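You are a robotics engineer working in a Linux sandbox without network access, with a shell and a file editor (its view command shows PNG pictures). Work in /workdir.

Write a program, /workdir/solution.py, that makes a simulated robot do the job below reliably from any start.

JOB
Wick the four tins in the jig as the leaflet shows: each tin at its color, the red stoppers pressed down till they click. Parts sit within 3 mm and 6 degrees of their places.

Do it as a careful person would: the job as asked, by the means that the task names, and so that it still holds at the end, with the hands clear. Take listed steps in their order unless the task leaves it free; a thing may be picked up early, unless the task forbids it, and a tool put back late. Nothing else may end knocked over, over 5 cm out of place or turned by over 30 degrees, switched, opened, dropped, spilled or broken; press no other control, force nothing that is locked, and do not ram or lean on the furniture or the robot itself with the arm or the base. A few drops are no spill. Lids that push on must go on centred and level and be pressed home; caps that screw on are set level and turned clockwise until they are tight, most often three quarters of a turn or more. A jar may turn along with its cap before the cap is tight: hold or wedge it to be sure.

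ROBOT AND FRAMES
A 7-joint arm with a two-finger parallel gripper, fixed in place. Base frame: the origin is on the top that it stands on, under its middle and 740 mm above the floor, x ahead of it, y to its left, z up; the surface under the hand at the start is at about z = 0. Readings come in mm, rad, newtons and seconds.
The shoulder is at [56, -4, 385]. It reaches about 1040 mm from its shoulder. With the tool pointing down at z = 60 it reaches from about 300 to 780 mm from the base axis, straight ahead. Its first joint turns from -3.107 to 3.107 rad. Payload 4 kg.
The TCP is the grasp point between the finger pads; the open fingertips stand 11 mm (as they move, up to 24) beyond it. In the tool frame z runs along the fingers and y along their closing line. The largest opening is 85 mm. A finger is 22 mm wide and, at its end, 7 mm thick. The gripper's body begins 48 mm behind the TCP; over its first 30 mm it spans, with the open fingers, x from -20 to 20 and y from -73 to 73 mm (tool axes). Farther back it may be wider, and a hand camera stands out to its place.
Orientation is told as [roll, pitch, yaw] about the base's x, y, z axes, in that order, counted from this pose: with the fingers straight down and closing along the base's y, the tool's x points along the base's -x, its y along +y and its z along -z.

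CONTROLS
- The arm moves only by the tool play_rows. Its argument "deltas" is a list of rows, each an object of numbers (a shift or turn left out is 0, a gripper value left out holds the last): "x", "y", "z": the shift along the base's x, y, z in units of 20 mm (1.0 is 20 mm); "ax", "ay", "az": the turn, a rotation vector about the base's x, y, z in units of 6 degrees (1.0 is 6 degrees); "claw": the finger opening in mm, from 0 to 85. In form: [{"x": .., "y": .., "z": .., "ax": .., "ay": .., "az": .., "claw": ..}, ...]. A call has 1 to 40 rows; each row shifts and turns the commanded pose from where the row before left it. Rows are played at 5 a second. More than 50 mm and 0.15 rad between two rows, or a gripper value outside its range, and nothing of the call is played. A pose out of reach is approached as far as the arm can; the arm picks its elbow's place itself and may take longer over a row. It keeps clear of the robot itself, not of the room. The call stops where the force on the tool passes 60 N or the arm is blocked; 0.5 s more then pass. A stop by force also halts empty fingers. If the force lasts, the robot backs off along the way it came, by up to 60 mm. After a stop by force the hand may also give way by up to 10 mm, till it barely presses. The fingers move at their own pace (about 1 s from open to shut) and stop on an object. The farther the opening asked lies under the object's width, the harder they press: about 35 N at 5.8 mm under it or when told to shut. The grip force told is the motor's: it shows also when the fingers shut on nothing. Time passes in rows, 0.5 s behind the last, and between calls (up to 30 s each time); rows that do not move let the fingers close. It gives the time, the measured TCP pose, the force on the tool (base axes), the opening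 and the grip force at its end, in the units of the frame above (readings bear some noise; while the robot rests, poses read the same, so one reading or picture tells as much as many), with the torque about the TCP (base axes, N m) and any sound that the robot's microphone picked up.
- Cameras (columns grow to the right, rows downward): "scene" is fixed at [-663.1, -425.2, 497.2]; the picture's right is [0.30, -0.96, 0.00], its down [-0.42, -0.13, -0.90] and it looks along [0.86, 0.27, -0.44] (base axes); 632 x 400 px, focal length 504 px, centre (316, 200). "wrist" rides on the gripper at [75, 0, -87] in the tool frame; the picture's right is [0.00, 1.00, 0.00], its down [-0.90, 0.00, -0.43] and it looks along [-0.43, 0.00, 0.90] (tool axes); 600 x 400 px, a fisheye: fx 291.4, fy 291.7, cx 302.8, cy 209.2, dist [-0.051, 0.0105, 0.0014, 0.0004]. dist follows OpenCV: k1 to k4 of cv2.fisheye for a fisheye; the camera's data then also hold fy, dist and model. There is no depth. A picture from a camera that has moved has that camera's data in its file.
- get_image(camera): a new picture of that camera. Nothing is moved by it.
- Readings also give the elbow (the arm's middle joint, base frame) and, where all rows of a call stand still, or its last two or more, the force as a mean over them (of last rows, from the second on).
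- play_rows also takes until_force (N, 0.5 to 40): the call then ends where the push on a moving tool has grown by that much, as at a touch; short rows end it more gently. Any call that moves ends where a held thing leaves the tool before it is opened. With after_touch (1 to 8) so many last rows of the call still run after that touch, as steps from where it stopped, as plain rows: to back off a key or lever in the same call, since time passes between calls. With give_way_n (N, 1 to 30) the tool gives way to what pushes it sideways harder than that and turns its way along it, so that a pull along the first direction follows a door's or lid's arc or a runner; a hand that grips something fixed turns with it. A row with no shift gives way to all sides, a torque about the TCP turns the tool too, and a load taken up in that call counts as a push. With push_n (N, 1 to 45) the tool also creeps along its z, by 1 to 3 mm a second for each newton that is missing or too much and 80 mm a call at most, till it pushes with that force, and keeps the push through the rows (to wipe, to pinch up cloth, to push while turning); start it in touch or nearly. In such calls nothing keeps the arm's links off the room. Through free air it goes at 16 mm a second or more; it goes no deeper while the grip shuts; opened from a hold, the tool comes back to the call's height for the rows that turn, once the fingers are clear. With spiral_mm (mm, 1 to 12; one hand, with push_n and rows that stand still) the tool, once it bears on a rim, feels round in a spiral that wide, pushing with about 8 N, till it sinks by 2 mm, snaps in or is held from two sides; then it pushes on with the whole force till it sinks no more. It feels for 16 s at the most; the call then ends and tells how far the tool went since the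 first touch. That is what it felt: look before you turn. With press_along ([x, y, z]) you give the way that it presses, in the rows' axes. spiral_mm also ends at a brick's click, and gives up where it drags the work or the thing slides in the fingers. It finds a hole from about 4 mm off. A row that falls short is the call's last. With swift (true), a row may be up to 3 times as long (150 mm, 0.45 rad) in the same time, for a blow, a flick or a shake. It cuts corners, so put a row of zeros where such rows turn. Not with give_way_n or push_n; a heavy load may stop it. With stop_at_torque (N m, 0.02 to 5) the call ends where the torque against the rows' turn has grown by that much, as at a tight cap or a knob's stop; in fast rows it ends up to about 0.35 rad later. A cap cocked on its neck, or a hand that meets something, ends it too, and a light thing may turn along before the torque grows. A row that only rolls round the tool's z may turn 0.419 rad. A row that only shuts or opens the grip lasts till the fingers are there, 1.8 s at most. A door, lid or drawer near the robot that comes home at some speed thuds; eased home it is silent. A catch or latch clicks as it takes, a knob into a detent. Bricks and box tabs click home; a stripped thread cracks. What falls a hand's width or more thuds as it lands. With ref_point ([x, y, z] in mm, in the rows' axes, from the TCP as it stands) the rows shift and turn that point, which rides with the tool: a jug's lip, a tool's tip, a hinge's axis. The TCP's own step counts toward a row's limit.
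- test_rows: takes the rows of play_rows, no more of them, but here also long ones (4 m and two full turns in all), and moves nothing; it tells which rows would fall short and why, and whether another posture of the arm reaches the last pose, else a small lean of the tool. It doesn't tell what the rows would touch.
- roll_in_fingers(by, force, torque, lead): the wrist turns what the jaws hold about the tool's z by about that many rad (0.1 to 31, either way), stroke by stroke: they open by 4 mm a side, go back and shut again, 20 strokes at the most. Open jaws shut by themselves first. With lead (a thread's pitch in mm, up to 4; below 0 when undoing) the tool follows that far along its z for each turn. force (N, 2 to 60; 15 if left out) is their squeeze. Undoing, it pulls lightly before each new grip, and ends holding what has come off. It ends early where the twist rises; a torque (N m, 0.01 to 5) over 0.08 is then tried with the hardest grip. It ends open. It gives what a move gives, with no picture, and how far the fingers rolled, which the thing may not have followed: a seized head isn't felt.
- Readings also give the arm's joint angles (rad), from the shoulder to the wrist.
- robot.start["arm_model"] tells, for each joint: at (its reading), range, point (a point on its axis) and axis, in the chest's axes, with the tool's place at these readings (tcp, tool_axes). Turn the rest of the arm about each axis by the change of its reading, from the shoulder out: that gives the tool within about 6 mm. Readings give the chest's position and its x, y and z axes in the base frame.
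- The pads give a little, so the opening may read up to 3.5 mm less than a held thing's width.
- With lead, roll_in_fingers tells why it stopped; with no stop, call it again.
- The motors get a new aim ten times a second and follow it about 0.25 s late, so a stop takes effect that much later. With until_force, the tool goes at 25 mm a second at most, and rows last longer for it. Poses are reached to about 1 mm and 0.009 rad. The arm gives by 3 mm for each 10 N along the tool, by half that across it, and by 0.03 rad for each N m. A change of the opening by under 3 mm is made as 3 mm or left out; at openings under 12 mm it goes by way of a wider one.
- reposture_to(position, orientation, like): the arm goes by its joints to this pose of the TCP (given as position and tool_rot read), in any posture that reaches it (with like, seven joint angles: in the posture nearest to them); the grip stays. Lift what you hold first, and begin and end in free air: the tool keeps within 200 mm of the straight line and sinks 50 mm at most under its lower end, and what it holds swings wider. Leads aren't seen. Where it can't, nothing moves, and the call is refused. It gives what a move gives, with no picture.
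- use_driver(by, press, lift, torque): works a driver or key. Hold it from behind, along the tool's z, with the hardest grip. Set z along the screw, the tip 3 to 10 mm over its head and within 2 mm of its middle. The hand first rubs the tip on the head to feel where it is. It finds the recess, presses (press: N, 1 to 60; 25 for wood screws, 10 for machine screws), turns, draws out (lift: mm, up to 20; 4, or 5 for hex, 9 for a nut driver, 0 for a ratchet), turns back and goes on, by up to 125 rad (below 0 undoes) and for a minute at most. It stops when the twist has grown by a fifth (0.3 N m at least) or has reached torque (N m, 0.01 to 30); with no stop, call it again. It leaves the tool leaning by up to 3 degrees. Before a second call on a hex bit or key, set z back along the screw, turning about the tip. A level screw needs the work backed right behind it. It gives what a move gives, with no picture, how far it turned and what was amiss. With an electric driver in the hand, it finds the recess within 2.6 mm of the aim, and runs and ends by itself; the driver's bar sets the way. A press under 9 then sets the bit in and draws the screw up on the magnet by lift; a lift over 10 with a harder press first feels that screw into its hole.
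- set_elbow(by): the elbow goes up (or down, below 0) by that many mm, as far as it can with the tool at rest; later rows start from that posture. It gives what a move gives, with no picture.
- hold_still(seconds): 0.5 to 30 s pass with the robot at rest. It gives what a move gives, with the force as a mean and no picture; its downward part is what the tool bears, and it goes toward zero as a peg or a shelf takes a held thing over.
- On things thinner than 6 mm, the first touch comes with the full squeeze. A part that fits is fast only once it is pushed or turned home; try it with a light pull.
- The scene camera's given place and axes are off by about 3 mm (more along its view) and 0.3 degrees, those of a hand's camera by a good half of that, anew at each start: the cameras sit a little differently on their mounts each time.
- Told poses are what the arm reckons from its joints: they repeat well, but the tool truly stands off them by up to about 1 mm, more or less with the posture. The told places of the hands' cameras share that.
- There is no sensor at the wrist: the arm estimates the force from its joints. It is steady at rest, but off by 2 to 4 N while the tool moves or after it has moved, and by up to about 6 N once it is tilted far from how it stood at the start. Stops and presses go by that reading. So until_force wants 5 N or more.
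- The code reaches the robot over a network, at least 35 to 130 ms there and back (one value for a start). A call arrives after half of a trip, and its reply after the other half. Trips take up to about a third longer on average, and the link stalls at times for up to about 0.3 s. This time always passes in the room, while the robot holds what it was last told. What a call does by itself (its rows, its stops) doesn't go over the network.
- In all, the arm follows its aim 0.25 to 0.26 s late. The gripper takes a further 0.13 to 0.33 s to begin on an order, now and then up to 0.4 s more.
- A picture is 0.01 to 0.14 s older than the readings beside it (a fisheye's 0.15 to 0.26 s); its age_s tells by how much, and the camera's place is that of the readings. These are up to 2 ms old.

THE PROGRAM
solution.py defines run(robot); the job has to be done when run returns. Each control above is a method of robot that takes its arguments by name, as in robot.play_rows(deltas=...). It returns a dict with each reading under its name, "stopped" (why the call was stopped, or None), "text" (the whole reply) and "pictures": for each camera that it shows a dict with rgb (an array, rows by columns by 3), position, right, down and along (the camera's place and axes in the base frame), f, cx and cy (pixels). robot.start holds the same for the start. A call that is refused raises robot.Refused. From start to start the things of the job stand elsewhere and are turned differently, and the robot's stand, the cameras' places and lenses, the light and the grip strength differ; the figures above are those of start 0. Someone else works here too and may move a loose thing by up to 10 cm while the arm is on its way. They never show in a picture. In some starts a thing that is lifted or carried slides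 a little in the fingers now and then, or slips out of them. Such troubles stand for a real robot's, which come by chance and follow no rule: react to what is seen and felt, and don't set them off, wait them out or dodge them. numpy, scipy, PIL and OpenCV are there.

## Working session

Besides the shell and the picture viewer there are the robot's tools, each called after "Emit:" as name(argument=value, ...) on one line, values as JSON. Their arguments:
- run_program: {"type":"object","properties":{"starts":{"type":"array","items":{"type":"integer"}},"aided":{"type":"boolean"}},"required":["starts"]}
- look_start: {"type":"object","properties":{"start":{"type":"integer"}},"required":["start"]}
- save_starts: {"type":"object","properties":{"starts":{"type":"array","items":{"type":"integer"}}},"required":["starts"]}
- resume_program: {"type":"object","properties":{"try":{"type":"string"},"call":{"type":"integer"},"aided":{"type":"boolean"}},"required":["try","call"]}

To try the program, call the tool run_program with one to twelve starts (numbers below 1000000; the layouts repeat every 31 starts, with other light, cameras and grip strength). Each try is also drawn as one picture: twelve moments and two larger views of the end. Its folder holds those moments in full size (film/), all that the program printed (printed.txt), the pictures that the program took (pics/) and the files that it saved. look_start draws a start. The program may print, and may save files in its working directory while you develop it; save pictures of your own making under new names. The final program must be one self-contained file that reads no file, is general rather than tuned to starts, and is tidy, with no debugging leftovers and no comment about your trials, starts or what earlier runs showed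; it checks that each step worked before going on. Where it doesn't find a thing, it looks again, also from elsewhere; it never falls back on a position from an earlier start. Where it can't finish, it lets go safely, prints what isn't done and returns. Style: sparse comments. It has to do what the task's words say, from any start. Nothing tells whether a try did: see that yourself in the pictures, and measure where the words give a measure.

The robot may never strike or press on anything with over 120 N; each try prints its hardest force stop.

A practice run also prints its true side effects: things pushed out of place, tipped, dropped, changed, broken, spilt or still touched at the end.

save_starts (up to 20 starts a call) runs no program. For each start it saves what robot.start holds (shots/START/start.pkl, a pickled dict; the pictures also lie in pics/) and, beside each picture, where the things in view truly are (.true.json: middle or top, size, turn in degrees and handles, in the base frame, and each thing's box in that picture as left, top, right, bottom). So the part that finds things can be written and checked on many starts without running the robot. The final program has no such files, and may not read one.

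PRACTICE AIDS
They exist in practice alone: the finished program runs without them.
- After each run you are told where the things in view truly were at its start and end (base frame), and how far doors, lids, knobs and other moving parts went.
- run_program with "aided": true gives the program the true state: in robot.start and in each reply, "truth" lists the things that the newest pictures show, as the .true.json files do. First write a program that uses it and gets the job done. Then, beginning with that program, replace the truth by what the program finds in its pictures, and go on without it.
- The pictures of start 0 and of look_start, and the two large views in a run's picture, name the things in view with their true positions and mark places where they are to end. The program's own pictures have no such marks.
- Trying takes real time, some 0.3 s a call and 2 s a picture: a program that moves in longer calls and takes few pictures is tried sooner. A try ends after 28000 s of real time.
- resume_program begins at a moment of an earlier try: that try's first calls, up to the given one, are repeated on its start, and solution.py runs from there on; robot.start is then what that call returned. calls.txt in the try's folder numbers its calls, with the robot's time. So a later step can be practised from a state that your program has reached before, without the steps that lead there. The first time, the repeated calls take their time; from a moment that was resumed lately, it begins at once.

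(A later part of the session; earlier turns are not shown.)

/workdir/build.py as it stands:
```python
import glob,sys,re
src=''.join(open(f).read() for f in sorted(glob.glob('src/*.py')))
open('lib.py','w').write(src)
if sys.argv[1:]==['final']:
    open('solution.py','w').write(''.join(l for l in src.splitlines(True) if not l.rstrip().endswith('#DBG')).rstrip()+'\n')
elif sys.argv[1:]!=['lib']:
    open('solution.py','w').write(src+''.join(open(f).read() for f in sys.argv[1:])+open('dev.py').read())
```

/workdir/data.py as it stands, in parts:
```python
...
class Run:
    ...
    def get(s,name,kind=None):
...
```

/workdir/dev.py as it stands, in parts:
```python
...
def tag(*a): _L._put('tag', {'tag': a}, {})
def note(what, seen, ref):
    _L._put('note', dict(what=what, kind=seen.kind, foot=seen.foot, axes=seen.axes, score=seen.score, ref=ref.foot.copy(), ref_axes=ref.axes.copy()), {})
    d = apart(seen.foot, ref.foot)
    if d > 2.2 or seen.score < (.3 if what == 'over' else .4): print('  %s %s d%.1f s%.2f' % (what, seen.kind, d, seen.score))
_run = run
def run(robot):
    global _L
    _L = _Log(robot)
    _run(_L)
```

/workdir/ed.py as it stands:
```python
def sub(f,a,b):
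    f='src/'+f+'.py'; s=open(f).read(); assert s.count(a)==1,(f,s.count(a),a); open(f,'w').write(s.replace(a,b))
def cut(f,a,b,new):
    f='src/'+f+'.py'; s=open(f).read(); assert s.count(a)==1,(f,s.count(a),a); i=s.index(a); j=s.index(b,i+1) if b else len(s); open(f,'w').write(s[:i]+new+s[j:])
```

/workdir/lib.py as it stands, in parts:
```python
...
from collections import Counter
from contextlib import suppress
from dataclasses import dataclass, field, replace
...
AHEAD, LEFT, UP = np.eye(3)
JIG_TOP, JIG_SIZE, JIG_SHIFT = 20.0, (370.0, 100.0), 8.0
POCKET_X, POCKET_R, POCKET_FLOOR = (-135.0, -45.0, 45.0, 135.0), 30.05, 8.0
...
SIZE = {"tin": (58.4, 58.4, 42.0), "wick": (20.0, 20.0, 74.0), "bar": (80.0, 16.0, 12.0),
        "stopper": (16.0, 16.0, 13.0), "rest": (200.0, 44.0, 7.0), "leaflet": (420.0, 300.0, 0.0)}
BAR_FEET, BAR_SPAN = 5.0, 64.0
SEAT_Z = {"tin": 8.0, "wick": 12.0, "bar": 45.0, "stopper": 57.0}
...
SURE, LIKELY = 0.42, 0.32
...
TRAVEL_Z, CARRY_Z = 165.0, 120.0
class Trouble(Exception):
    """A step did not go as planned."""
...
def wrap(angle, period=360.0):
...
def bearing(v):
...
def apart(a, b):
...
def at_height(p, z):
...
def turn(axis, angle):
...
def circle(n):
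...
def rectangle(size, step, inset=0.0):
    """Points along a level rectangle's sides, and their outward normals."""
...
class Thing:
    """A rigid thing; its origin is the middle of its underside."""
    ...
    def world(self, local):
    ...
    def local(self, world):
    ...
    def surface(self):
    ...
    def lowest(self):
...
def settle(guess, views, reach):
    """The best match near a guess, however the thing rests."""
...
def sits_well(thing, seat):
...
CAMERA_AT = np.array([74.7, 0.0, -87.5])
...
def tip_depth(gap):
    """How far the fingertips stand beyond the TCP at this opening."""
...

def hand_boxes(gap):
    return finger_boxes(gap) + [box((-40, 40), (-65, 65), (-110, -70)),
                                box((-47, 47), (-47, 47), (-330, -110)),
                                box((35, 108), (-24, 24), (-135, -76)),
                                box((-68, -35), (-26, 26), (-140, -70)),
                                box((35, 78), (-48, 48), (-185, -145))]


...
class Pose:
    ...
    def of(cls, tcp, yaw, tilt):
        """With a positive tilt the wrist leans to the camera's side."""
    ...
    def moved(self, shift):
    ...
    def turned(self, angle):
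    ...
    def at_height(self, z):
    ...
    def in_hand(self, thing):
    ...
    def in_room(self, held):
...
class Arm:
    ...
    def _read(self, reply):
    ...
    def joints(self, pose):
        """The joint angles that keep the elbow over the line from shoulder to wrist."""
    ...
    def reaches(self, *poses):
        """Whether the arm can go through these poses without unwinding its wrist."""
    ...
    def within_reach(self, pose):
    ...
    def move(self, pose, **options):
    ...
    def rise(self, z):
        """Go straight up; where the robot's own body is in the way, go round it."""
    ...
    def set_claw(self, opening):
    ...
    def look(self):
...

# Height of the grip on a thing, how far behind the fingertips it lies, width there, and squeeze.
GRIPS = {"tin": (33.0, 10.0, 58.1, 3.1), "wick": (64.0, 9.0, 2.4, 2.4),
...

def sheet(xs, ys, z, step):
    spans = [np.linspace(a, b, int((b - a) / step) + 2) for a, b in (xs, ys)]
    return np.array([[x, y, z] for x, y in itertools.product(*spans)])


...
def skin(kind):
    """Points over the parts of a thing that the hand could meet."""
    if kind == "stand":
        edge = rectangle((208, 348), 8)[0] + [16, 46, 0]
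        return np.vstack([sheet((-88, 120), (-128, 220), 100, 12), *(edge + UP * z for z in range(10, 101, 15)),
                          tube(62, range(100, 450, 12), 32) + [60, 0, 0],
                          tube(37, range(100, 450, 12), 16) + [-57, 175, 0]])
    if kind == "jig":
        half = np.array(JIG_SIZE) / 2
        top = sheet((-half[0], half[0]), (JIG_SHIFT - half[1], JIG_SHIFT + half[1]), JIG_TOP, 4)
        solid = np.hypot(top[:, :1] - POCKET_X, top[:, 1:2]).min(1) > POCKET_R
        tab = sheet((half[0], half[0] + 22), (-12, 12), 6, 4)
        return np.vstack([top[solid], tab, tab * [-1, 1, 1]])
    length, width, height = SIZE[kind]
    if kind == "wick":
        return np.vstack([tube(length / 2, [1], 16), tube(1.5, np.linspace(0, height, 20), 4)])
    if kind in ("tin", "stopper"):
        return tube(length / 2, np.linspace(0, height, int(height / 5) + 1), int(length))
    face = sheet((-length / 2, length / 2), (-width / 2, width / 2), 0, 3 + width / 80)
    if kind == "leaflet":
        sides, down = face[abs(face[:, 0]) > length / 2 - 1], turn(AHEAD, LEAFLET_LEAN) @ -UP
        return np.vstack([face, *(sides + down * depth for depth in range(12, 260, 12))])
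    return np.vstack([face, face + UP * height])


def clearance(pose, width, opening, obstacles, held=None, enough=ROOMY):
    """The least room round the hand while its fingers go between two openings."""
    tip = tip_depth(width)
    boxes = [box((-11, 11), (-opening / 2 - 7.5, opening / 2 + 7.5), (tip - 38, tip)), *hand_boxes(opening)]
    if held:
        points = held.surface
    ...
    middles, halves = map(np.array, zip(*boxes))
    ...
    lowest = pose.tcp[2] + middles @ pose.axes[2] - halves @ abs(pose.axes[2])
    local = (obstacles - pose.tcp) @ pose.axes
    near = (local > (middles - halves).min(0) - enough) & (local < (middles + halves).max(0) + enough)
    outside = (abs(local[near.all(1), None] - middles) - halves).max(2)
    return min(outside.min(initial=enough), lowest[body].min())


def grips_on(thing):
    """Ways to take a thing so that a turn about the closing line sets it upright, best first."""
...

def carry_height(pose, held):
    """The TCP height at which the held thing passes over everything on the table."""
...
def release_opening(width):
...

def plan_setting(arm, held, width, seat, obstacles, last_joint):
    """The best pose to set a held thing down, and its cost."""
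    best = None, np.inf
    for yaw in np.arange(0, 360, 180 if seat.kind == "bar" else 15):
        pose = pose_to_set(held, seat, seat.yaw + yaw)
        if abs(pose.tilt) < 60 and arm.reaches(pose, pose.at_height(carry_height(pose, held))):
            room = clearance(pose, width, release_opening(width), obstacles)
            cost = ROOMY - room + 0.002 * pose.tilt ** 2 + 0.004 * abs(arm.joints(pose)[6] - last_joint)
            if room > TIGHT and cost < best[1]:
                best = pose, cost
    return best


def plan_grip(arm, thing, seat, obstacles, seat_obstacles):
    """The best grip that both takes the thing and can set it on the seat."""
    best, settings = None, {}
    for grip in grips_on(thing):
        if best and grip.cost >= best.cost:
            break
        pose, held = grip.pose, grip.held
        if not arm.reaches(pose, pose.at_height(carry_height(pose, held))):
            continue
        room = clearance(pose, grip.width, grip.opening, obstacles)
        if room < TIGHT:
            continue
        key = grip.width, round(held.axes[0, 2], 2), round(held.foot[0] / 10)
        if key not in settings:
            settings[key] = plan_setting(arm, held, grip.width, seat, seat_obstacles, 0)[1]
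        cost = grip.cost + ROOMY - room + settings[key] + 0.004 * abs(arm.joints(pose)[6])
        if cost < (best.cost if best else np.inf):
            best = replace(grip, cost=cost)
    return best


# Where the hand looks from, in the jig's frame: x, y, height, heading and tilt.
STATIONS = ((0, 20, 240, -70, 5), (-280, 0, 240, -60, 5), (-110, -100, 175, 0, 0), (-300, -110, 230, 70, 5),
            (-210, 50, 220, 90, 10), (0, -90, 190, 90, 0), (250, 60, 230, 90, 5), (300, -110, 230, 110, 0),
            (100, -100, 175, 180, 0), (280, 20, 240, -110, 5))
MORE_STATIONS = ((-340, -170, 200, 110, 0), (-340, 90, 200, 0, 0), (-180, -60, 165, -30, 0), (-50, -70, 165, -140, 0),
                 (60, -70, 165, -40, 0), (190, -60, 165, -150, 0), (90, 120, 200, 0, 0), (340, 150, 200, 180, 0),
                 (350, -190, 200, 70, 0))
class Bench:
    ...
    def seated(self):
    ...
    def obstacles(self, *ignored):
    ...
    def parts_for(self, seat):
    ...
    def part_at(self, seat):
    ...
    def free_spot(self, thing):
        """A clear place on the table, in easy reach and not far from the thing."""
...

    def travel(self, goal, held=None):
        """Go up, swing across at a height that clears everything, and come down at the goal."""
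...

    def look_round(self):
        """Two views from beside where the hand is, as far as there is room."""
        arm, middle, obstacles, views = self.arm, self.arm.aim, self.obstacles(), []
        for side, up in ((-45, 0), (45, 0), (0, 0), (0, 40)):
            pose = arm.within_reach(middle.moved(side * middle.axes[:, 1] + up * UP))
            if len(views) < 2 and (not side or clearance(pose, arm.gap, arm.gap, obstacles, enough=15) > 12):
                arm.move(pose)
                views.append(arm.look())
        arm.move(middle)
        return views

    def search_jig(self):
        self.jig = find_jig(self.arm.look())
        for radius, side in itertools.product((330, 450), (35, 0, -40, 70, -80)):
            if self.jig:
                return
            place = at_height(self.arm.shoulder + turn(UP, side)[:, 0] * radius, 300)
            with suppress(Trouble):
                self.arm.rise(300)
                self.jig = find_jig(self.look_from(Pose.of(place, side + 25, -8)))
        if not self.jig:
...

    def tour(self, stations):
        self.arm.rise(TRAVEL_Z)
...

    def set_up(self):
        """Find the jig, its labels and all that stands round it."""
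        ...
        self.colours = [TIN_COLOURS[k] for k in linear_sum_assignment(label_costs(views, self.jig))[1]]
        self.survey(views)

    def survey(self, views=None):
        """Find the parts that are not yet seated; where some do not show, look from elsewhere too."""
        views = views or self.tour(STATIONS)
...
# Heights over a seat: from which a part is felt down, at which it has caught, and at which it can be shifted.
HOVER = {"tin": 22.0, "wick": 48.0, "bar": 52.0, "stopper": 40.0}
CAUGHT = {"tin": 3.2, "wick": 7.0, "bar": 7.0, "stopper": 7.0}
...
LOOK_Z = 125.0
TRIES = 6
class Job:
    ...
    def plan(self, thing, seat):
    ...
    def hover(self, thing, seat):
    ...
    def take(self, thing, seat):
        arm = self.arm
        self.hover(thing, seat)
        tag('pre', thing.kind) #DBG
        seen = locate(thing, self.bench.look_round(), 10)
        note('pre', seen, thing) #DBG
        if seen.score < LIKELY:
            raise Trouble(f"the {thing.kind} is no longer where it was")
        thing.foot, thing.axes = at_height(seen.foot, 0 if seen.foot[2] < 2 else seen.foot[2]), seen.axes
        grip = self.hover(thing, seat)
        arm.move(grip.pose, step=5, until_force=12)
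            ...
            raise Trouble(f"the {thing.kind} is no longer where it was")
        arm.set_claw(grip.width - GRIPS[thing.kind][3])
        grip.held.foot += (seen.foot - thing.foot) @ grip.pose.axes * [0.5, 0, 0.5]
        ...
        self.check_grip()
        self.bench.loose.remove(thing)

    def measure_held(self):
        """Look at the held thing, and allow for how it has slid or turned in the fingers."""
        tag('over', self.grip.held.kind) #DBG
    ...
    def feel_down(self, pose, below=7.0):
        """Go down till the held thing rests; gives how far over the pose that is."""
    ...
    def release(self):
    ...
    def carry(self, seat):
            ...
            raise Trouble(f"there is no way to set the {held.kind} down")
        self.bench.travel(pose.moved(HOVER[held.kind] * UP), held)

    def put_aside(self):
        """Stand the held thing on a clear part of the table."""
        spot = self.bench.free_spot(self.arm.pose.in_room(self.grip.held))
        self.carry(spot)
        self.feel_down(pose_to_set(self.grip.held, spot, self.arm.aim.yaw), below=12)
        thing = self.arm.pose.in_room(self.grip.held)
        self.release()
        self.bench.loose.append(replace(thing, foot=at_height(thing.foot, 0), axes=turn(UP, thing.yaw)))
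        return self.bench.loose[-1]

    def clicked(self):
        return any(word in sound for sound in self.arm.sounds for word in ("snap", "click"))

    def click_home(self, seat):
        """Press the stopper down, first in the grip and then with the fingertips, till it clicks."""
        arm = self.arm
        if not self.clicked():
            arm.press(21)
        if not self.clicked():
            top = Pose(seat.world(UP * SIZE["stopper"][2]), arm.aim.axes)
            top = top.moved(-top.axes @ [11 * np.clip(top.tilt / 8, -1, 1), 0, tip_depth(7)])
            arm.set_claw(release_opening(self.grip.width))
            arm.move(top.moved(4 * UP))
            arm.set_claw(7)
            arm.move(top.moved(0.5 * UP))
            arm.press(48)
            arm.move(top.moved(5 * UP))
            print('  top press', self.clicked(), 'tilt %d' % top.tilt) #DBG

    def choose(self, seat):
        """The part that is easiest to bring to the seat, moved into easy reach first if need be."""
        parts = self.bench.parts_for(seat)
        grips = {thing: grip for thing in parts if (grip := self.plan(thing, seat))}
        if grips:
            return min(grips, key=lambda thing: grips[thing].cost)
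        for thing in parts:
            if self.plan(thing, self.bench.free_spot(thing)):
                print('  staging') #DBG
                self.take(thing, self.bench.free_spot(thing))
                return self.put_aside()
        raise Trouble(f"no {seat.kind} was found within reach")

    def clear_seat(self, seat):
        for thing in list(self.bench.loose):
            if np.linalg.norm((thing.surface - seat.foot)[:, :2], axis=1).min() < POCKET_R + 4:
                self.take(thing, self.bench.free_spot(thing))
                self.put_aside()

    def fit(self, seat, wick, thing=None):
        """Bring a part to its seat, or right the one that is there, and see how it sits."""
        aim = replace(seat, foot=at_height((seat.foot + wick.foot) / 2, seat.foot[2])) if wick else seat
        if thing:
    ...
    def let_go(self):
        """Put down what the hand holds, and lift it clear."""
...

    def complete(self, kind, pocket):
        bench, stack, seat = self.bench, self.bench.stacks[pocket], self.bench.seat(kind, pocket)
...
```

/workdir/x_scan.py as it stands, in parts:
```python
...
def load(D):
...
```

```bash
cd /workdir && cat > p6.py <<'EOF'
from ed import *
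cut('h_plan','# Height of the grip on a thing','def sheet(','''# How far behind the fingertips a thing is gripped, its width there, and the squeeze.
GRIPS = {"tin": (10.0, 58.1, 3.1), "wick": (9.0, 2.4, 2.4), "bar": (5.0, 16.0, 5.0), "stopper": (4.5, 16.0, 16.0)}
ROOMY, TIGHT = 8.0, 1.2


@dataclass(eq=False)
class Grip:
    pose: Pose
    held: Thing
    width: float
    opening: float
    cost: float
    exact: bool


''')
sub('h_plan','''        return np.vstack([top[solid], tab, tab * [-1, 1, 1]])''','''        walls = rectangle(JIG_SIZE, 5)[0] + [0, JIG_SHIFT, 0]
        return np.vstack([top[solid], tab, tab * [-1, 1, 1], walls + 7 * UP, walls + 14 * UP])''')
cut('h_plan','def grips_on(thing):','def carry_height(','''def holds_on(thing):
    """Where level jaws can close on a thing: point, heading, skew, offset, width there, and cost."""
    width, axis = GRIPS[thing.kind][1], thing.axes[:, 2]
    if thing.kind == "bar":
        sides = ((80.0, 0.15, (0, -6, 6), (0, -4, 4), 3),
                 (width, 0.72, (0, -15, 15, -28, 28), (0, -12, 12, -22, 22, -30, 30), 0),
                 (SIZE["bar"][2] - BAR_FEET, 0.72, (0, -20, 20), (-16, 16), 3))
        for (across, slope, skews, offsets, cost), line in zip(sides, thing.axes.T):
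            for side, skew, offset in itertools.product((-90, 90), skews, offsets):
                if abs(line[2]) < slope:
                    yield thing.middle + 2.5 * axis, bearing(line) + side, skew, offset, across, cost
        return
    if thing.kind == "wick":
        heights = (27.0, 10.0, -4.0, -14.0) if thing.lean > 8 else (27.0,)
    else:
        heights = (axis[2] * (12.0 if thing.kind == "tin" else 1.5),)
    if abs(axis[2]) > 0.99:
        ways = itertools.product(np.arange(0, 360, 7.5), [0])
    else:
        ways = itertools.product((bearing(axis), bearing(-axis)), (0, -15, 15))
    for (yaw, skew), height, offset in itertools.product(ways, heights, (0, -4, 4)):
        yield thing.middle + height * axis, yaw, skew, offset, width, 0.05 * (heights[0] - height)


def grips_on(thing, obstacles):
    """Ways to take a thing, best first; only an exact one is good enough to seat it."""
    depth, options = GRIPS[thing.kind][0], []
    for point, yaw, skew, offset, width, cost in holds_on(thing):
        run = turn(UP, yaw)[:, 0]
        if thing.kind == "bar" and width < 70:
            run = thing.axes[:, 0]
        high = thing.kind == "wick" and thing.local(point)[2] > 60 and thing.lean < 75
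        exact = (thing.lean < 8 or high) and abs(skew) <= 15 and abs(offset) <= 22
        point = point + offset * run
        under = (abs(obstacles - point)[:, :2].max(1) < 9) & (obstacles[:, 2] < point[2])
        room = point[2] - max(obstacles[under, 2].max(initial=0), thing.lowest)
        cost += 0.3 * abs(skew) + np.sqrt(abs(offset)) + 3 * max(0.0, 7.5 - room)
        plays = (20,) if width < 5 else (13,) if width > 70 else (13, 7)
        options += [(cost + 0.12 * abs(tilt) + 2 * (play < 10), tilt, play, point, yaw, skew, width, room, exact)
                    for tilt, play in itertools.product(range(-52, 53, 4), plays)]
    for cost, tilt, play, point, yaw, skew, width, room, exact in sorted(options, key=lambda option: option[0]):
        corner = depth * np.cos(np.radians(tilt)) + 11 * abs(np.sin(np.radians(tilt)))
        middle = point + UP * max(0.0, corner - max(room - 2.2, min(room, 4.0)))
        pose, square = (Pose.of(middle, heading, tilt) for heading in (yaw + skew, yaw))
        pose, square = (p.moved(p.axes[:, 2] * (depth - tip_depth(width))) for p in (pose, square))
        yield Grip(pose, square.in_hand(thing), width, min(85.0, width + play + 0.45 * abs(skew)), cost, exact)


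def tilt_to_raise(way):
    """The tool's tilt at which this direction of the tool frame points up."""
    return np.degrees(np.arctan2(-way[0], -way[2]))


def resting_tilts(held):
    """Tilts at which the held thing can be left on the table, and their costs: best upright, else on its side."""
    top = held.axes[:, 2]
    side = held.axes[:, 1] if held.kind == "bar" else np.cross(LEFT, top)
    for way, cost in ((top, 0), (side, 30), (-side, 30), (-top, 60)):
        tilt = tilt_to_raise(way)
        for short in (0, 5) if held.kind == "wick" else (0, 10, 20):
            if abs(way[1]) < 0.72 and (not short or abs(tilt) > 30):
                yield tilt - np.sign(tilt) * short, cost + 0.4 * short


def pose_to_set(held, seat, yaw, tilt=None):
    """The tool pose that rests the held thing on a seat, upright unless a tilt is given."""
    pose = Pose.of(seat.foot, yaw, tilt_to_raise(held.axes[:, 2]) if tilt is None else tilt)
    if seat.kind == "bar":
        pose = pose.turned(wrap(seat.yaw - pose.in_room(held).yaw, 180))
    thing = pose.in_room(held)
    return pose.moved(seat.foot - (at_height(thing.middle, thing.lowest) if seat.kind == "spot" else thing.foot))


''')
cut('h_plan','def plan_setting(',None,'''def plan_setting(arm, held, width, seat, obstacles, last_joint):
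    """The best pose to set a held thing down, and its cost."""
    best = None, np.inf
    tilts = resting_tilts(held) if seat.kind == "spot" else [(tilt_to_raise(held.axes[:, 2]), 0)]
    for (tilt, cost), yaw in itertools.product(tilts, range(0, 360, 180 if seat.kind == "bar" else 15)):
        cost += 0.002 * tilt ** 2
        if abs(tilt) > 60 or cost >= best[1]:
            continue
        pose = pose_to_set(held, seat, seat.yaw + yaw, tilt)
        if arm.reaches(pose, pose.at_height(carry_height(pose, held))):
            room, thing = clearance(pose, width, release_opening(width), obstacles), pose.in_room(held)
            cost += ROOMY - room + 0.004 * abs(arm.joints(pose)[6] - last_joint)
            if 45 < thing.lean < 135:
                onward = Pose.of(thing.middle + 20 * UP, bearing(thing.axes[:, 2]), -44)
                cost += 10 * (not arm.reaches(onward, onward.moved(150 * UP)) or clearance(onward, width, 85, obstacles) < 5)
            if room > TIGHT and cost < best[1]:
                best = pose, cost
    return best


def plan_grip(arm, thing, seat, obstacles, seat_obstacles):
    """The best grip that both takes the thing and can set it on the seat."""
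    best, least, settings = None, np.inf, {}
    for grip in grips_on(thing, obstacles):
        pose, held = grip.pose, grip.held
        key = grip.width, round(tilt_to_raise(held.axes[:, 2] + 0.2 * held.axes[:, 1] * (grip.width == 7))), round(held.foot[0] / 10)
        if grip.cost >= least:
            break
        if (grip.cost + settings.get(key, 0) >= least or not (grip.exact or seat.kind == "spot")
                or not arm.reaches(pose, pose.at_height(carry_height(pose, held)))):
            continue
        room = clearance(pose, grip.width, grip.opening, obstacles)
        if room < TIGHT:
            continue
        if key not in settings:
            settings[key] = plan_setting(arm, held, grip.width, seat, seat_obstacles, 0)[1]
        cost = grip.cost + ROOMY - room + settings[key] + 0.004 * abs(arm.joints(pose)[6])
        if cost < least:
            best, least = replace(grip, cost=cost), cost
    return best


''')
sub('h_plan','''round(tilt_to_raise(held.axes[:, 2] + 0.2 * held.axes[:, 1] * (grip.width == 7))), round(held.foot[0] / 10)''','''round(pose.tilt), round(held.axes[0, 2], 1), round(held.foot[0] / 10)''')
sub('j_job','GRIPS[thing.kind][3]','GRIPS[thing.kind][2]')
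EOF
python3 p6.py && python3 build.py lib && cat > x_plan.py <<'EOF'
from data import *; import time,sys
L=pickle.load(open('layouts.pkl','rb'))
class R:
    def __init__(s,n): s.start=L[n]['start']
def job_of(n,upto=2):
    j=Job(R(n)); b=j.bench; b.fixed=[Thing(**d) for d in L[n]['fixed']]; b.jig=b.fixed[1]; b.colours=L[n]['colours']; b.loose=[Thing(**d) for d in L[n]['loose']]
    for k in list(SEAT_Z)[:upto]:
        b.loose=[t for t in b.loose if t.kind!=k]
        for p in range(4): b.stacks[p][k]=b.seat(k,p)
    return j
def show(j,t,g):
    if not g: return 'NONE'
    h=g.pose.in_room(g.held); k=wrap(h.yaw-t.yaw); o=t.local(g.pose.tcp+g.pose.axes[:,2]*20)[0]
    return 't%d y%d k%d o%d w%d c%.1f $%.0f'%(g.pose.tilt,wrap(g.pose.yaw),k,o,g.opening,clearance(g.pose,g.width,g.opening,j.bench.obstacles(t)),g.cost)
if __name__=='__main__':
  for n in map(int,sys.argv[1:]):
    out=[];t0=time.time()
    for step,kind in enumerate(SEAT_Z):
        j=job_of(n,step); b=j.bench
        for p in range(4):
            seat=b.seat(kind,p); P=b.parts_for(seat); G={t:g for t in P if (g:=j.plan(t,seat))}
            if not P: continue
            t=min(G,key=lambda t:G[t].cost) if G else P[0]
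            if not G or G[t].cost>7: out.append('%s%s->%d %s / spot %s'%(kind,t.foot[:2].astype(int),p,show(j,t,G.get(t)),show(j,t,j.plan(t,b.free_spot(t)))))
            b.loose.remove(t); b.stacks[p][kind]=seat
    print(n,round(time.time()-t0),'s',' ; '.join(out))
EOF
export OMP_NUM_THREADS=1 OPENBLAS_NUM_THREADS=1; python3 x_plan.py $(seq 0 15) > o1 2>&1 & python3 x_plan.py $(seq 16 30) > o2 2>&1; wait; cat o1 o2
```

```text
0 6 s 
1 11 s bar[ 138 -124]->2 t32 y156 k0 o0 w85 c7.0 $12 / spot t36 y156 k0 o0 w85 c6.0 $12 ; bar[145  36]->3 t32 y168 k-6 o0 w85 c2.9 $18 / spot t32 y168 k-6 o0 w85 c2.9 $18
2 66 s bar[182 -31]->3 t36 y-127 k0 o0 w29 c8.0 $7 / spot t36 y-127 k0 o0 w29 c8.0 $7 ; stopper[336 306]->3 t8 y-180 k0 o3 w29 c3.0 $8 / spot t8 y-180 k0 o3 w29 c3.0 $8
3 9 s bar[225  31]->2 t24 y-106 k0 o21 w29 c8.0 $9 / spot t24 y-106 k0 o21 w29 c8.0 $9 ; bar[174 -62]->3 t32 y138 k6 o0 w85 c8.0 $11 / spot t32 y138 k6 o0 w85 c8.0 $11
4 6 s bar[140 102]->3 t28 y-177 k0 o0 w85 c8.0 $10 / spot t28 y-177 k0 o0 w85 c8.0 $10
5 15 s bar[297 107]->3 t0 y178 k0 o0 w85 c2.8 $8 / spot t0 y178 k0 o0 w85 c2.8 $8
6 7 s bar[162 -18]->3 t28 y132 k0 o-21 w29 c8.0 $10 / spot t24 y132 k0 o-29 w29 c8.0 $10
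7 6 s 
8 6 s bar[148  71]->3 t32 y-177 k0 o0 w85 c8.0 $9 / spot t32 y-177 k0 o0 w85 c8.0 $9
9 20 s bar[158 229]->3 t24 y-68 k0 o21 w29 c7.1 $10 / spot t24 y-68 k0 o29 w29 c8.0 $10 ; stopper[332 224]->3 t16 y-180 k0 o3 w29 c1.3 $11 / spot t16 y-180 k0 o3 w29 c1.3 $11
10 13 s bar[189  16]->2 t36 y110 k0 o0 w29 c6.4 $9 / spot t36 y110 k0 o0 w29 c6.4 $9 ; bar[139 -99]->3 t36 y-151 k-15 o-21 w35 c8.0 $16 / spot t32 y-151 k-15 o-29 w35 c8.0 $16
11 7 s bar[148 -14]->3 t36 y-170 k-6 o0 w85 c8.0 $12 / spot t36 y-170 k-6 o0 w85 c8.0 $12
12 5 s bar[173  83]->3 t36 y139 k0 o0 w29 c8.0 $7 / spot t36 y139 k0 o0 w29 c8.0 $7
13 14 s 
14 8 s bar[ 75 259]->3 t24 y-115 k6 o0 w85 c6.1 $11 / spot t24 y-115 k6 o0 w85 c6.1 $11
15 20 s bar[166 -31]->3 t28 y168 k0 o0 w85 c8.0 $8 / spot t28 y168 k0 o0 w85 c8.0 $8 ; stopper[331 207]->3 t16 y-180 k0 o3 w29 c1.3 $11 / spot t16 y-180 k0 o3 w29 c1.3 $11
16 31 s stopper[201 119]->2 t16 y-150 k0 o-3 w29 c3.3 $9 / spot t16 y-150 k0 o-3 w29 c3.3 $9 ; stopper[334  94]->3 t16 y-180 k0 o3 w29 c1.4 $11 / spot t16 y-180 k0 o3 w29 c1.4 $11
17 23 s bar[163  -9]->3 t32 y-143 k-15 o0 w35 c8.0 $11 / spot t32 y-143 k-15 o0 w35 c8.0 $10
18 12 s stopper[342 -59]->3 t8 y135 k0 o2 w29 c1.3 $10 / spot t8 y135 k0 o2 w29 c1.3 $10
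19 18 s bar[152 122]->3 NONE / spot NONE
20 19 s bar[172  69]->3 t24 y-158 k15 o0 w35 c1.3 $15 / spot t24 y-158 k15 o0 w35 c1.3 $15
21 7 s bar[ 99 247]->3 t28 y-97 k0 o0 w85 c8.0 $8 / spot t28 y-97 k0 o0 w85 c8.0 $8
22 17 s bar[ 136 -155]->2 t24 y140 k0 o0 w85 c7.2 $8 / spot t24 y140 k0 o0 w85 c7.2 $8 ; bar[336 226]->3 t8 y-178 k0 o0 w85 c2.8 $11 / spot t8 y-178 k0 o0 w85 c2.8 $11
23 20 s bar[158  32]->3 t36 y-145 k0 o0 w85 c4.3 $14 / spot t36 y124 k0 o-29 w29 c6.9 $14 ; stopper[283 241]->3 t16 y-180 k0 o3 w29 c1.3 $11 / spot t16 y-180 k0 o3 w29 c1.3 $11
24 46 s stopper[335 259]->3 t8 y-180 k0 o3 w29 c3.3 $8 / spot t8 y-180 k0 o3 w29 c3.3 $8
25 14 s bar[299  97]->3 t15 y178 k0 o0 w85 c3.5 $10 / spot t4 y178 k0 o0 w85 c1.8 $10
26 18 s 
27 21 s bar[188  31]->3 t36 y115 k0 o0 w29 c8.0 $7 / spot t36 y115 k0 o0 w29 c8.0 $7
28 17 s 
29 7 s 
30 16 s bar[146  75]->3 NONE / spot t31 y-166 k-27 o0 w41 c7.9 $14
```

```bash
cd /workdir && cat > x_why.py <<'EOF'
from x_plan import *
n=int(sys.argv[1]); j=job_of(n); b=j.bench; arm=j.arm; print(b.jig.foot,b.jig.yaw)
bar=min(b.loose,key=lambda p:apart(p.foot,(int(sys.argv[2]),int(sys.argv[3])))); print(bar.foot,bar.yaw)
O=[o for o in b.fixed+b.seated()+[t for t in b.loose if t.kind=='stopper'] if o is not bar and apart(o.foot,bar.foot)<350]; SF=[o.surface for o in O]
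out=[]
for g in grips_on(bar,b.obstacles(bar)):
    p=g.pose
    if apart(p.wrist,arm.shoulder)<225: continue
    r1=arm.reaches(p); r2=arm.reaches(p,p.at_height(carry_height(p,g.held)))
    c=[clearance(p,g.width,g.opening,s) for s in SF]
    out.append((float(round(min(c),1)),O[int(np.argmin(c))].kind,r1,r2,round(p.yaw),round(p.tilt),g.width,g.opening,g.held.foot.round(),arm.joints(p).round(),round(apart(p.wrist,arm.shoulder))))
for f in (lambda o:o[3],lambda o:o[2] and not o[3],lambda o:not o[2]):
    for o in sorted(filter(f,out),key=lambda o:-o[0])[:6]: print(*o)
    print()
EOF
python3 x_why.py 19 152 122
```

```text
[282.90929894 259.81632811   0.        ] 89.99323833333406
[152.14751459 122.53756839   0.        ] -98.27800916474379
-4.6 stand True True -126 36 16.0 35.6 [-17.  -0.  47.] [ 56.  60.   0. 118.  -2.  37.  -0.] 373
-4.6 stand True True -126 40 16.0 35.6 [-15.  -0.  48.] [ 56.  63.   0. 114.  -2.  43.  -0.] 391
-4.8 stand True True -126 40 16.0 41.6 [-15.  -0.  48.] [ 56.  63.   0. 114.  -2.  43.  -0.] 391
-5.1 stand True True -126 40 16.0 35.6 [ 8.  0. 29.] [ 53.  62.   0. 119.   0.  38.  -0.] 365
-5.2 stand True True -126 40 16.0 41.6 [-8. -0. 43.] [ 55.  63.   0. 116.  -1.  42.  -0.] 384
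-5.2 stand True True -126 40 16.0 35.6 [-8. -0. 43.] [ 55.  63.   0. 116.  -1.  42.  -0.] 384

5.1 tin True False -2 -28 80.0 85.0 [-9. -0. 16.] [  26.   61.    0.  138.  -66.   14. -140.] 264
3.8 tin True False -8 -28 80.0 85.0 [-9. -0. 16.] [  23.   62.    0.  140.  -78.   15. -131.] 257
1.6 tin True False -2 -28 80.0 85.0 [-6.  0. 18.] [  26.   61.    0.  138.  -63.   14. -143.] 268
0.2 tin True False -8 -28 80.0 85.0 [-6.  0. 18.] [  23.   61.    0.  139.  -74.   15. -135.] 260
-0.6 tin True False -2 -32 80.0 85.0 [-10.   0.  16.] [  24.   62.    0.  135.  -49.   19. -156.] 281
-1.9 tin True False -8 -32 80.0 85.0 [-10.   0.  16.] [  21.   62.    0.  136.  -57.   18. -150.] 273

8.0 stand False False -2 -20 80.0 85.0 [-4.  0. 18.] [ 31.  60.   0. 145.  54. -13.  95.] 233
8.0 stand False False -2 -20 80.0 85.0 [ 0.  0. 19.] [ 30.  60.   0. 144.  57. -13.  93.] 236
8.0 stand False False -2 -24 80.0 85.0 [-8. -0. 17.] [ 29.  60.   0. 142.  84. -12.  68.] 247
7.7 stand False False -8 -20 80.0 85.0 [-4.  0. 18.] [ 28.  61.   0. 146.  49. -16.  97.] 226
7.6 stand False False -8 -24 80.0 85.0 [-8. -0. 17.] [ 26.  61.   0. 143.  74. -14.  75.] 240
7.2 stand False False -2 -20 80.0 85.0 [-7. -0. 17.] [ 31.  60.   0. 145.  51. -14.  98.] 230
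```

Emit:
look_start(start=19)

```text
time_s: 0.0
position: [72.3, 489.4, 299.4]
tool_rot: [0.0, 0.0, 0.002]
contact_force: [0.0, 0.0, 0.0]
moment: [0.0, 0.0, 0.0]
finger_gap: 85.3
grip_force: 0.1
joint angles: [1.478, 0.524, -0.103, 1.515, 0.058, 1.105, 1.55]
elbow: [85.1, 209.0, 749.0]
chest position: [0.2, -0.1, 384.8]
chest axes: [[1.0, 0.0004, 0.0], [-0.0004, 1.0, 0.0], [0.0, 0.0, 1.0]]
pictures: runs/016_start19/pics/000_scene.png, runs/016_start19/pics/000_wrist.png
```

View /workdir/runs/016_start19/pics/000_scene.png

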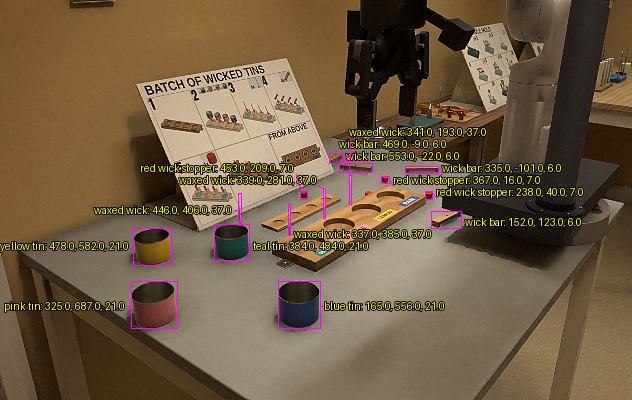

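```bash
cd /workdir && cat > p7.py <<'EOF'
from ed import *
sub('h_plan','''itertools.product(ways, heights, (0, -4, 4))''','''itertools.product(ways, heights, (0, -4, 4, -6.5, 6.5))''')
sub('i_bench','''    def look_round(self):
        """Two views from beside where the hand is, as far as there is room."""
        arm, middle, obstacles, views = self.arm, self.arm.aim, self.obstacles(), []
        for side, up in ((-45, 0), (45, 0), (0, 0), (0, 40)):
            pose = arm.within_reach(middle.moved(side * middle.axes[:, 1] + up * UP))
            if len(views) < 2 and (not side or clearance(pose, arm.gap, arm.gap, obstacles, enough=15) > 12):
                arm.move(pose)
                views.append(arm.look())
        arm.move(middle)
        return views
''','''    def look_round(self):
        """Two views from beside where the hand is, as far as there is room."""
        arm, middle, obstacles, views = self.arm, self.arm.aim, self.obstacles(), []
        for side, up in ((-45, 0), (45, 0), (0, 0), (0, 40)):
            pose = arm.within_reach(middle.moved(side * middle.axes[:, 1] + up * UP))
            if len(views) < 2 and (not side or clearance(pose, arm.gap, arm.gap, obstacles, enough=15) > 12):
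                arm.move(pose)
                views.append(arm.look())
        arm.move(middle)
        return views

    def look_closely(self, thing):
        """Views of a thing from all round it."""
        poses, outward = [], bearing(thing.middle - self.arm.shoulder)
        for way in circle(6):
            yaw = outward + 180 + np.clip(wrap(bearing(way) - outward), -100, 100)
            pose = Pose.of(at_height(thing.middle + 115 * way, LOOK_Z + 10), yaw, 0)
            poses.append(pose.moved(-CAMERA_AT[0] * pose.axes[:, 0]))
        return self.look_from_all(poses)
''')
cut('i_bench','    def tour(self, stations):','    def set_up(self):','''    def look_from_all(self, poses):
        arm, obstacles, views = self.arm, self.obstacles(), []
        arm.rise(TRAVEL_Z)
        for pose in sorted(map(arm.nearest_reachable, poses), key=lambda pose: -arm.last_joint * arm.joints(pose)[6]):
            for raised in (pose.moved(up * UP) for up in (0, 40, 80)):
                if clearance(raised, 85, 85, obstacles) >= ROOMY and arm.reaches(raised):
                    with suppress(Trouble):
                        self.travel(raised)
                        arm.set_claw(85)
                        views.append(arm.look())
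                    break
        if len(views) < 2:
            raise Trouble("there is no room to look")
        return views

    def tour(self, stations):
        return self.look_from_all(Pose.of(self.jig.world([x, y, z]), self.jig.yaw + heading, tilt)
                                  for x, y, z, heading, tilt in stations)

''')
sub('i_bench','''    def travel(self, goal, held=None):''','''    def draw_out(self, held):
        """Draw a held thing out from under the stand's edge, so that it can be lifted."""
        arm, stand, obstacles = self.arm, cKDTree(skin("stand")[:, :2]), self.obstacles()

        def is_out(pose):
            return stand.query(pose.in_room(held).surface[:, :2])[0].min() > 9

        if not is_out(arm.aim):
            poses = (arm.aim.moved(far * way + 25 * UP) for far in (12, 24, 36, 48) for way in circle(12))
            arm.move(max(filter(is_out, poses), default=arm.aim,
                         key=lambda pose: round(clearance(pose, arm.gap, arm.gap, obstacles))), step=10)

    def travel(self, goal, held=None):''')
sub('i_bench','''        self.survey(views)

    def survey(self, views=None):''','''        self.survey(views)
        self.disturbed = True

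    def survey(self, views=None):''')
sub('j_job','''        self.bench.loose.remove(thing)

    def measure_held''','''        self.bench.loose.remove(thing)
        self.bench.draw_out(grip.held)

    def measure_held''')
sub('j_job','''        arm = self.arm
        self.hover(thing, seat)
        tag('pre', thing.kind) #DBG
''','''        arm = self.arm
        thing.doubtful = True
        thing.tries += 1
        self.hover(thing, seat)
        tag('pre', thing.kind) #DBG
''')
sub('j_job','''        thing.foot, thing.axes = at_height(seen.foot, 0 if seen.foot[2] < 2 else seen.foot[2]), seen.axes
''','''        thing.foot, thing.axes = seen.foot - UP * seen.lowest * (seen.lowest < 2), seen.axes
''')
sub('j_job','''        thing.tries += 1
''','')
sub('j_job','''        self.bench.travel(pose.moved(HOVER[held.kind] * UP), held)
''','''        self.bench.travel(pose.moved(HOVER[seat.kind] * UP), held)
        return pose
''')
sub('j_job','"stopper": 40.0}','"stopper": 40.0, "spot": 20.0}')
cut('j_job','    def put_aside(self):','    def clicked(self):','''    def put_aside(self):
        """Leave the held thing on a clear part of the table, as near to upright as the hand can turn it."""
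        spot = self.bench.free_spot(self.arm.pose.in_room(self.grip.held))
        self.feel_down(self.carry(spot), below=12)
        self.bench.loose.append(replace(self.arm.pose.in_room(self.grip.held), doubtful=True))
        print('  aside', self.grip.held.kind, 'tilt %d -> %d lean %d low %.1f' % (self.grip.pose.tilt, self.arm.aim.tilt, self.bench.loose[-1].lean, self.bench.loose[-1].lowest)) #DBG
        self.release()

    def examine(self, thing):
        """Find out how a thing rests that has fallen or been moved."""
        tag('exam', thing.kind) #DBG
        seen = settle(thing, self.bench.look_closely(thing), 12.5)
        note('exam', seen, thing) #DBG
        if seen.score < LIKELY:
            raise Trouble(f"the {thing.kind} is no longer where it was")
        thing.foot, thing.axes, thing.doubtful = seen.foot, seen.axes, False

    def move_aside(self, thing):
        if thing.doubtful:
            self.examine(thing)
        self.take(thing, self.bench.free_spot(thing))
        self.put_aside()

    def make_room(self):
        """Move aside the parts that the filled jig would hem in."""
        bench = self.bench
        filled = [bench.seat(kind, pocket).surface for kind in SEAT_Z for pocket in range(len(POCKET_X))]
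        for thing in [thing for thing in bench.loose if thing.kind in ("bar", "stopper")]:
            spot, obstacles = bench.free_spot(thing), bench.obstacles(thing)
            now, later = (plan_grip(self.arm, thing, spot, np.vstack([obstacles, *more]), obstacles) for more in ([], filled))
            if now and not (later and later.cost < now.cost + 5):
                print('  early', thing.kind, thing.foot.round(), round(now.cost), later and round(later.cost)) #DBG
                self.move_aside(thing)

''')
cut('j_job','    def choose(self, seat):','    def fit(self','''    def choose(self, seat):
        """The part that is easiest to bring to the seat; if need be, one is first stood up within easy reach."""
        for _ in range(10):
            parts = self.bench.parts_for(seat)
            grips = {thing: grip for thing in parts if not thing.doubtful and (grip := self.plan(thing, seat))}
            if grips:
                return min(grips, key=lambda thing: grips[thing].cost)
            if doubtful := [thing for thing in parts if thing.doubtful]:
                self.examine(doubtful[0])
            elif movable := [thing for thing in parts if self.plan(thing, self.bench.free_spot(thing))]:
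                self.move_aside(movable[-1])
            else:
                break
        raise Trouble(f"no {seat.kind} was found within reach")

    def clear_seat(self, seat):
        for thing in list(self.bench.loose):
            points = thing.surface[thing.surface[:, 2] > POCKET_FLOOR]
            if (np.linalg.norm((points - seat.foot)[:, :2], axis=1) < POCKET_R + 4).any():
                self.move_aside(thing)

''')
cut('j_job','    def complete(self','def run(robot)','''    @contextmanager
    def recovering(self):
        """After any trouble, free the hand and find out anew where everything is."""
        try:
            yield
        except Trouble as trouble:
            print(f"Looking again: {trouble}.")
            self.let_go()
            tag('tour') #DBG
            self.bench.survey()

    def complete(self, kind, pocket):
        bench, stack, seat = self.bench, self.bench.stacks[pocket], self.bench.seat(kind, pocket)
        self.arm.sounds.clear()
        for tries_left in range(TRIES, -1, -1):
            thing = bench.part_at(seat)
            if thing and sits_well(thing, seat) and (kind != "stopper" or self.clicked()):
                bench.loose.remove(thing)
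                stack[kind] = thing
                return
            if tries_left:
                with self.recovering():
                    self.fit(seat, stack.get("wick"), thing)

    def work(self):
        tag('tour') #DBG
        self.bench.set_up()
        tag('cal', self.bench.jig.foot, self.bench.jig.yaw, self.arm.mount) #DBG
        for _ in range(TRIES):
            with self.recovering():
                self.make_room()
                break
        for step, kind in enumerate(SEAT_Z):
            for pocket, stack in enumerate(self.bench.stacks):
                if len(stack) == step:
                    self.complete(kind, pocket)


''')
sub('a_head','from contextlib import suppress','from contextlib import contextmanager, suppress')
EOF
python3 p7.py && sed -i "s/    if d > 2.2 or seen.score/    if what == 'exam': print('  exam %s%s l%d s%.2f' % (seen.kind, seen.middle.round(), seen.lean, seen.score), [(t['tilt'], round(float(np.linalg.norm(seen.middle - t['centre'])), 1)) for t in _L.truth or [] if t['name'].endswith(seen.kind) and apart(t['centre'], seen.middle) < 25])\n    elif d > 2.2 or seen.score/" dev.py && python3 build.py && cat > x_room.py <<'EOF'
from x_plan import *
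for n in map(int,sys.argv[1:]):
    j=job_of(n,0); j.move_aside=lambda t:print('   ',show(j,t,j.plan(t,j.bench.free_spot(t))),j.bench.free_spot(t).foot.round()); t0=time.time(); j.make_room(); print(n,round(time.time()-t0),'s',end='; ')
EOF
export OMP_NUM_THREADS=1 OPENBLAS_NUM_THREADS=1; python3 x_room.py $(seq 0 30) > o1 2>&1 & python3 -m cProfile -s cumtime x_plan.py 2 | head -25 | cut -c1-150 > o2 2>&1; wait; cat o1 o2
```

```text
  early stopper [ 204. -293.    0.] 1 7
    t-8 y127 k0 o0 w29 c7.7 $1 [534. -26.   0.]
0 15 s; 1 7 s; 2 20 s; 3 5 s; 4 5 s; 5 13 s; 6 4 s; 7 4 s; 8 4 s; 9 12 s; 10 13 s; 11 5 s; 12 3 s; 13 9 s; 14 5 s;   early stopper [331. 208.   0.] 10 None
    t-8 y-180 k0 o6 w29 c1.7 $10 [452.   4.   0.]
15 29 s;   early stopper [202. 120.   0.] 3 9
    t20 y-180 k0 o0 w29 c8.0 $3 [162. 506.   0.]
16 15 s; 17 24 s; 18 7 s;   early bar [152. 123.   0.] 10 None
    t28 y177 k5 o0 w85 c8.0 $10 [132. 312.   0.]
19 16 s;   early bar [172.  69.   0.] 4 17
    t24 y-173 k0 o0 w29 c8.0 $4 [132. 323.   0.]
20 9 s; 21 4 s; 22 8 s; 23 15 s; 24 16 s; 25 27 s; 26 20 s; 27 37 s; 28 9 s; 29 4 s; 30 7 s; 2 60 s bar[182 -31]->3 t36 y-127 k0 o0 w29 c8.0 $7 / spot t36 y-127 k0 o0 w29 c8.0 $7
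         9279387 function calls (9261632 primitive calls) in 61.057 seconds

   Ordered by: cumulative time

   ncalls  tottime  percall  cumtime  percall filename:lineno(function)
    532/1    0.006    0.000   61.114   61.114 {built-in method builtins.exec}
        1    0.005    0.005   61.114   61.114 x_plan.py:1(<module>)
       35    0.004    0.000   60.402    1.726 lib.py:1335(plan)
       35    0.569    0.016   60.367    1.725 lib.py:1120(plan_grip)
    15902   14.105    0.001   46.428    0.003 lib.py:1000(clearance)
   513863   32.735    0.000   32.735    0.000 {method 'reduce' of 'numpy.ufunc' objects}
    86905    0.057    0.000   28.528    0.000 {method 'max' of 'numpy.ndarray' objects}
    86905    0.029    0.000   28.471    0.000 _methods.py:41(_amax)
    26104    1.446    0.000    7.954    0.000 lib.py:1041(grips_on)
    26768    0.287    0.000    3.982    0.000 lib.py:859(reaches)
    39826    0.034    0.000    3.709    0.000 {method 'all' of 'numpy.ndarray' objects}
    39828    0.018    0.000    3.675    0.000 _methods.py:66(_all)
   270334    0.721    0.000    2.860    0.000 lib.py:751(box)
    15902    0.051    0.000    2.767    0.000 lib.py:769(hand_boxes)
    50777    2.020    0.000    2.747    0.000 lib.py:838(joints)
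      137    0.031    0.000    2.206    0.016 lib.py:1100(plan_setting)
    15902    0.153    0.000    1.930    0.000 lib.py:756(finger_boxes)
   270334    0.126    0.000    1.722    0.000 {method 'mean' of 'numpy.ndarray' objects}
       72    0.004    0.000    1.636    0.023 __init__.py:1(<module>)
```

```bash
cd /workdir && cat > p8.py <<'EOF'
from ed import *
sub('h_plan','''    local = (obstacles - pose.tcp) @ pose.axes
    near = (local > (middles - halves).min(0) - enough) & (local < (middles + halves).max(0) + enough)
    outside = (abs(local[near.all(1), None] - middles) - halves).max(2)
    return min(outside.min(initial=enough), lowest[body].min())
''','''    local = pose.axes.T @ (obstacles - pose.tcp).T
    for k, (low, high) in enumerate(zip((middles - halves).min(0), (middles + halves).max(0))):
        local = local[:, (local[k] > low - enough) & (local[k] < high + enough)]
    outside = np.maximum.reduce([abs(local[k] - middles[:, k, None]) - halves[:, k, None] for k in range(3)])
    return min(outside.min(initial=enough), lowest[body].min())
''')
sub('f_hand','def hand_boxes(gap):','@cache\ndef hand_boxes(gap):')
EOF
python3 p8.py; python3 build.py; cat > x_why2.py <<'EOF'
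from x_plan import *
for n,x,y in ((15,331,208),(9,332,224),(23,283,241),(16,334,94),(18,342,-59)):
  j=job_of(n,3); b=j.bench; arm=j.arm
  t=min(b.loose,key=lambda p:apart(p.foot,(x,y))); print(n,b.jig.local(t.foot).round(1),b.jig.local(b.fixed[-1].foot).round())
  O=[o for o in b.fixed+b.seated() if apart(o.foot,t.foot)<350]; SF=[o.surface for o in O]; out=[]
  for g in grips_on(t,b.obstacles(t)):
    p=g.pose
    if g.cost>8: break
    if not arm.reaches(p): continue
    c=[clearance(p,g.width,g.opening,s) for s in SF]
    out.append((float(round(min(c),1)),[(o.kind,round(float(k),1)) for o,k in zip(O,c) if k<7],round(p.yaw),round(p.tilt),g.opening,g.held.foot.round(1)))
  for o in sorted(out,key=lambda o:-o[0])[:2]: print('  ',*o)
EOF
export OMP_NUM_THREADS=1 OPENBLAS_NUM_THREADS=1; python3 x_why2.py; time python3 x_plan.py 2
```

```text
15 [-101.7  -50.     0. ] [  15. -115.    0.]
   3.6 [('jig', 3.6)] -180 24 23.0 [-1.6  0.  32.1]
   3.5 [('jig', 3.5)] -180 20 29.0 [-2.6  0.  31.4]
9 [-135.6  -50.     0. ] [  2. -94.   0.]
   3.5 [('jig', 3.5)] -180 24 29.0 [-1.6  0.  32.1]
   3.5 [('jig', 3.5)] -180 24 23.0 [-1.6  0.  32.1]
23 [-118.2  -50.1    0. ] [  31. -113.    0.]
   3.7 [('jig', 3.7)] -180 24 29.0 [-1.6  0.  32.1]
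   3.7 [('jig', 3.7)] -180 24 23.0 [-1.6  0.  32.1]
16 [-165.6  -50.4    0. ] [  15. -115.    0.]
   3.9 [('jig', 3.9)] -180 24 29.0 [-1.6  0.  32.1]
   3.9 [('jig', 3.9)] -180 24 23.0 [-1.6  0.  32.1]
18 [-159.8  -51.4    0. ] [  15. -115.    0.]
   4.8 [('jig', 4.8)] -225 24 29.0 [-1.6 -0.  32.1]
   4.8 [('jig', 4.8)] -225 24 23.0 [-1.6 -0.  32.1]
2 19 s bar[182 -31]->3 t36 y-127 k0 o0 w29 c8.0 $7 / spot t36 y-127 k0 o0 w29 c8.0 $7
real	0m19.079s
user	0m17.927s
sys	0m1.139s
```

```bash
cd /workdir && cat > p9.py <<'EOF'
from ed import *
cut('j_job','''        filled = [bench.seat''','''            if now and not''','''        tall = [thing for thing in bench.loose if thing.kind in ("tin", "wick")]
        filled = [bench.seat(kind, pocket).surface for kind in SEAT_Z for pocket in range(len(POCKET_X))]
        for thing in [thing for thing in bench.loose if thing not in tall]:
            spot = bench.free_spot(thing)
            now = self.plan(thing, spot)
            later = plan_grip(self.arm, thing, spot, np.vstack([bench.obstacles(thing, *tall), *filled]), bench.obstacles(thing))
''')
sub('h_plan','''        cost = grip.cost + ROOMY - room + settings[key]''','''        cost = grip.cost + cramp(room) + settings[key]''')
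sub('h_plan','''            cost += ROOMY - room + 0.004''','''            cost += cramp(room) + 0.004''')
sub('h_plan','''def holds_on(thing):''','''def cramp(room):
    return ROOMY - room + 2 * max(0.0, 3 - room)


def holds_on(thing):''')
EOF
python3 p9.py; cat > t_sab.py <<'EOF'

_carry = Job.carry
def _sab_carry(self, seat):
    arm, bench = self.arm, self.bench
    if not hasattr(self, 'rng'):
        self.rng = np.random.default_rng(int(abs(arm.robot.start['position'][0]) * 10)); self.due = {k: self.rng.integers(4) for k in SEAT_Z}
    rng = self.rng
    if seat.kind in self.due:
        self.due[seat.kind] -= 1
        if self.due[seat.kind] == -1:
            arm.rise(carry_height(arm.aim, self.grip.held) - rng.uniform(0, 30))
            goal = arm.within_reach(Pose(at_height(arm.aim.tcp + (seat.foot - arm.aim.tcp) * rng.uniform(0, .4), arm.aim.tcp[2]), arm.aim.axes))
            d = goal.tcp - arm.aim.tcp; n = int(np.linalg.norm(d) / 40) + 4
            spin = arm.aim.axes[:, 1] * rng.choice([-1, 1]) * min(1.3, 6 / n)
            if clearance(goal, 40, 40, bench.obstacles(), enough=60) < 45: spin *= 0; d *= .2
            rows = [dict(zip(('x', 'y', 'z', 'ax', 'ay', 'az'), np.r_[d / 20 / n, spin].tolist())) for k in range(n)]
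            rows[-1]['claw'] = min(85., self.grip.width + 25)
            rows += [{}] * 3 + [dict(zip(('ax', 'ay', 'az'), (-spin).tolist()))] * n
            arm._read(arm.robot.play_rows(deltas=rows)); arm.aim = arm.pose
            raise Trouble('SABOTAGE ' + seat.kind)
    return _carry(self, seat)
Job.carry = _sab_carry
EOF
python3 build.py t_sab.py
```

```text
(no output)
```

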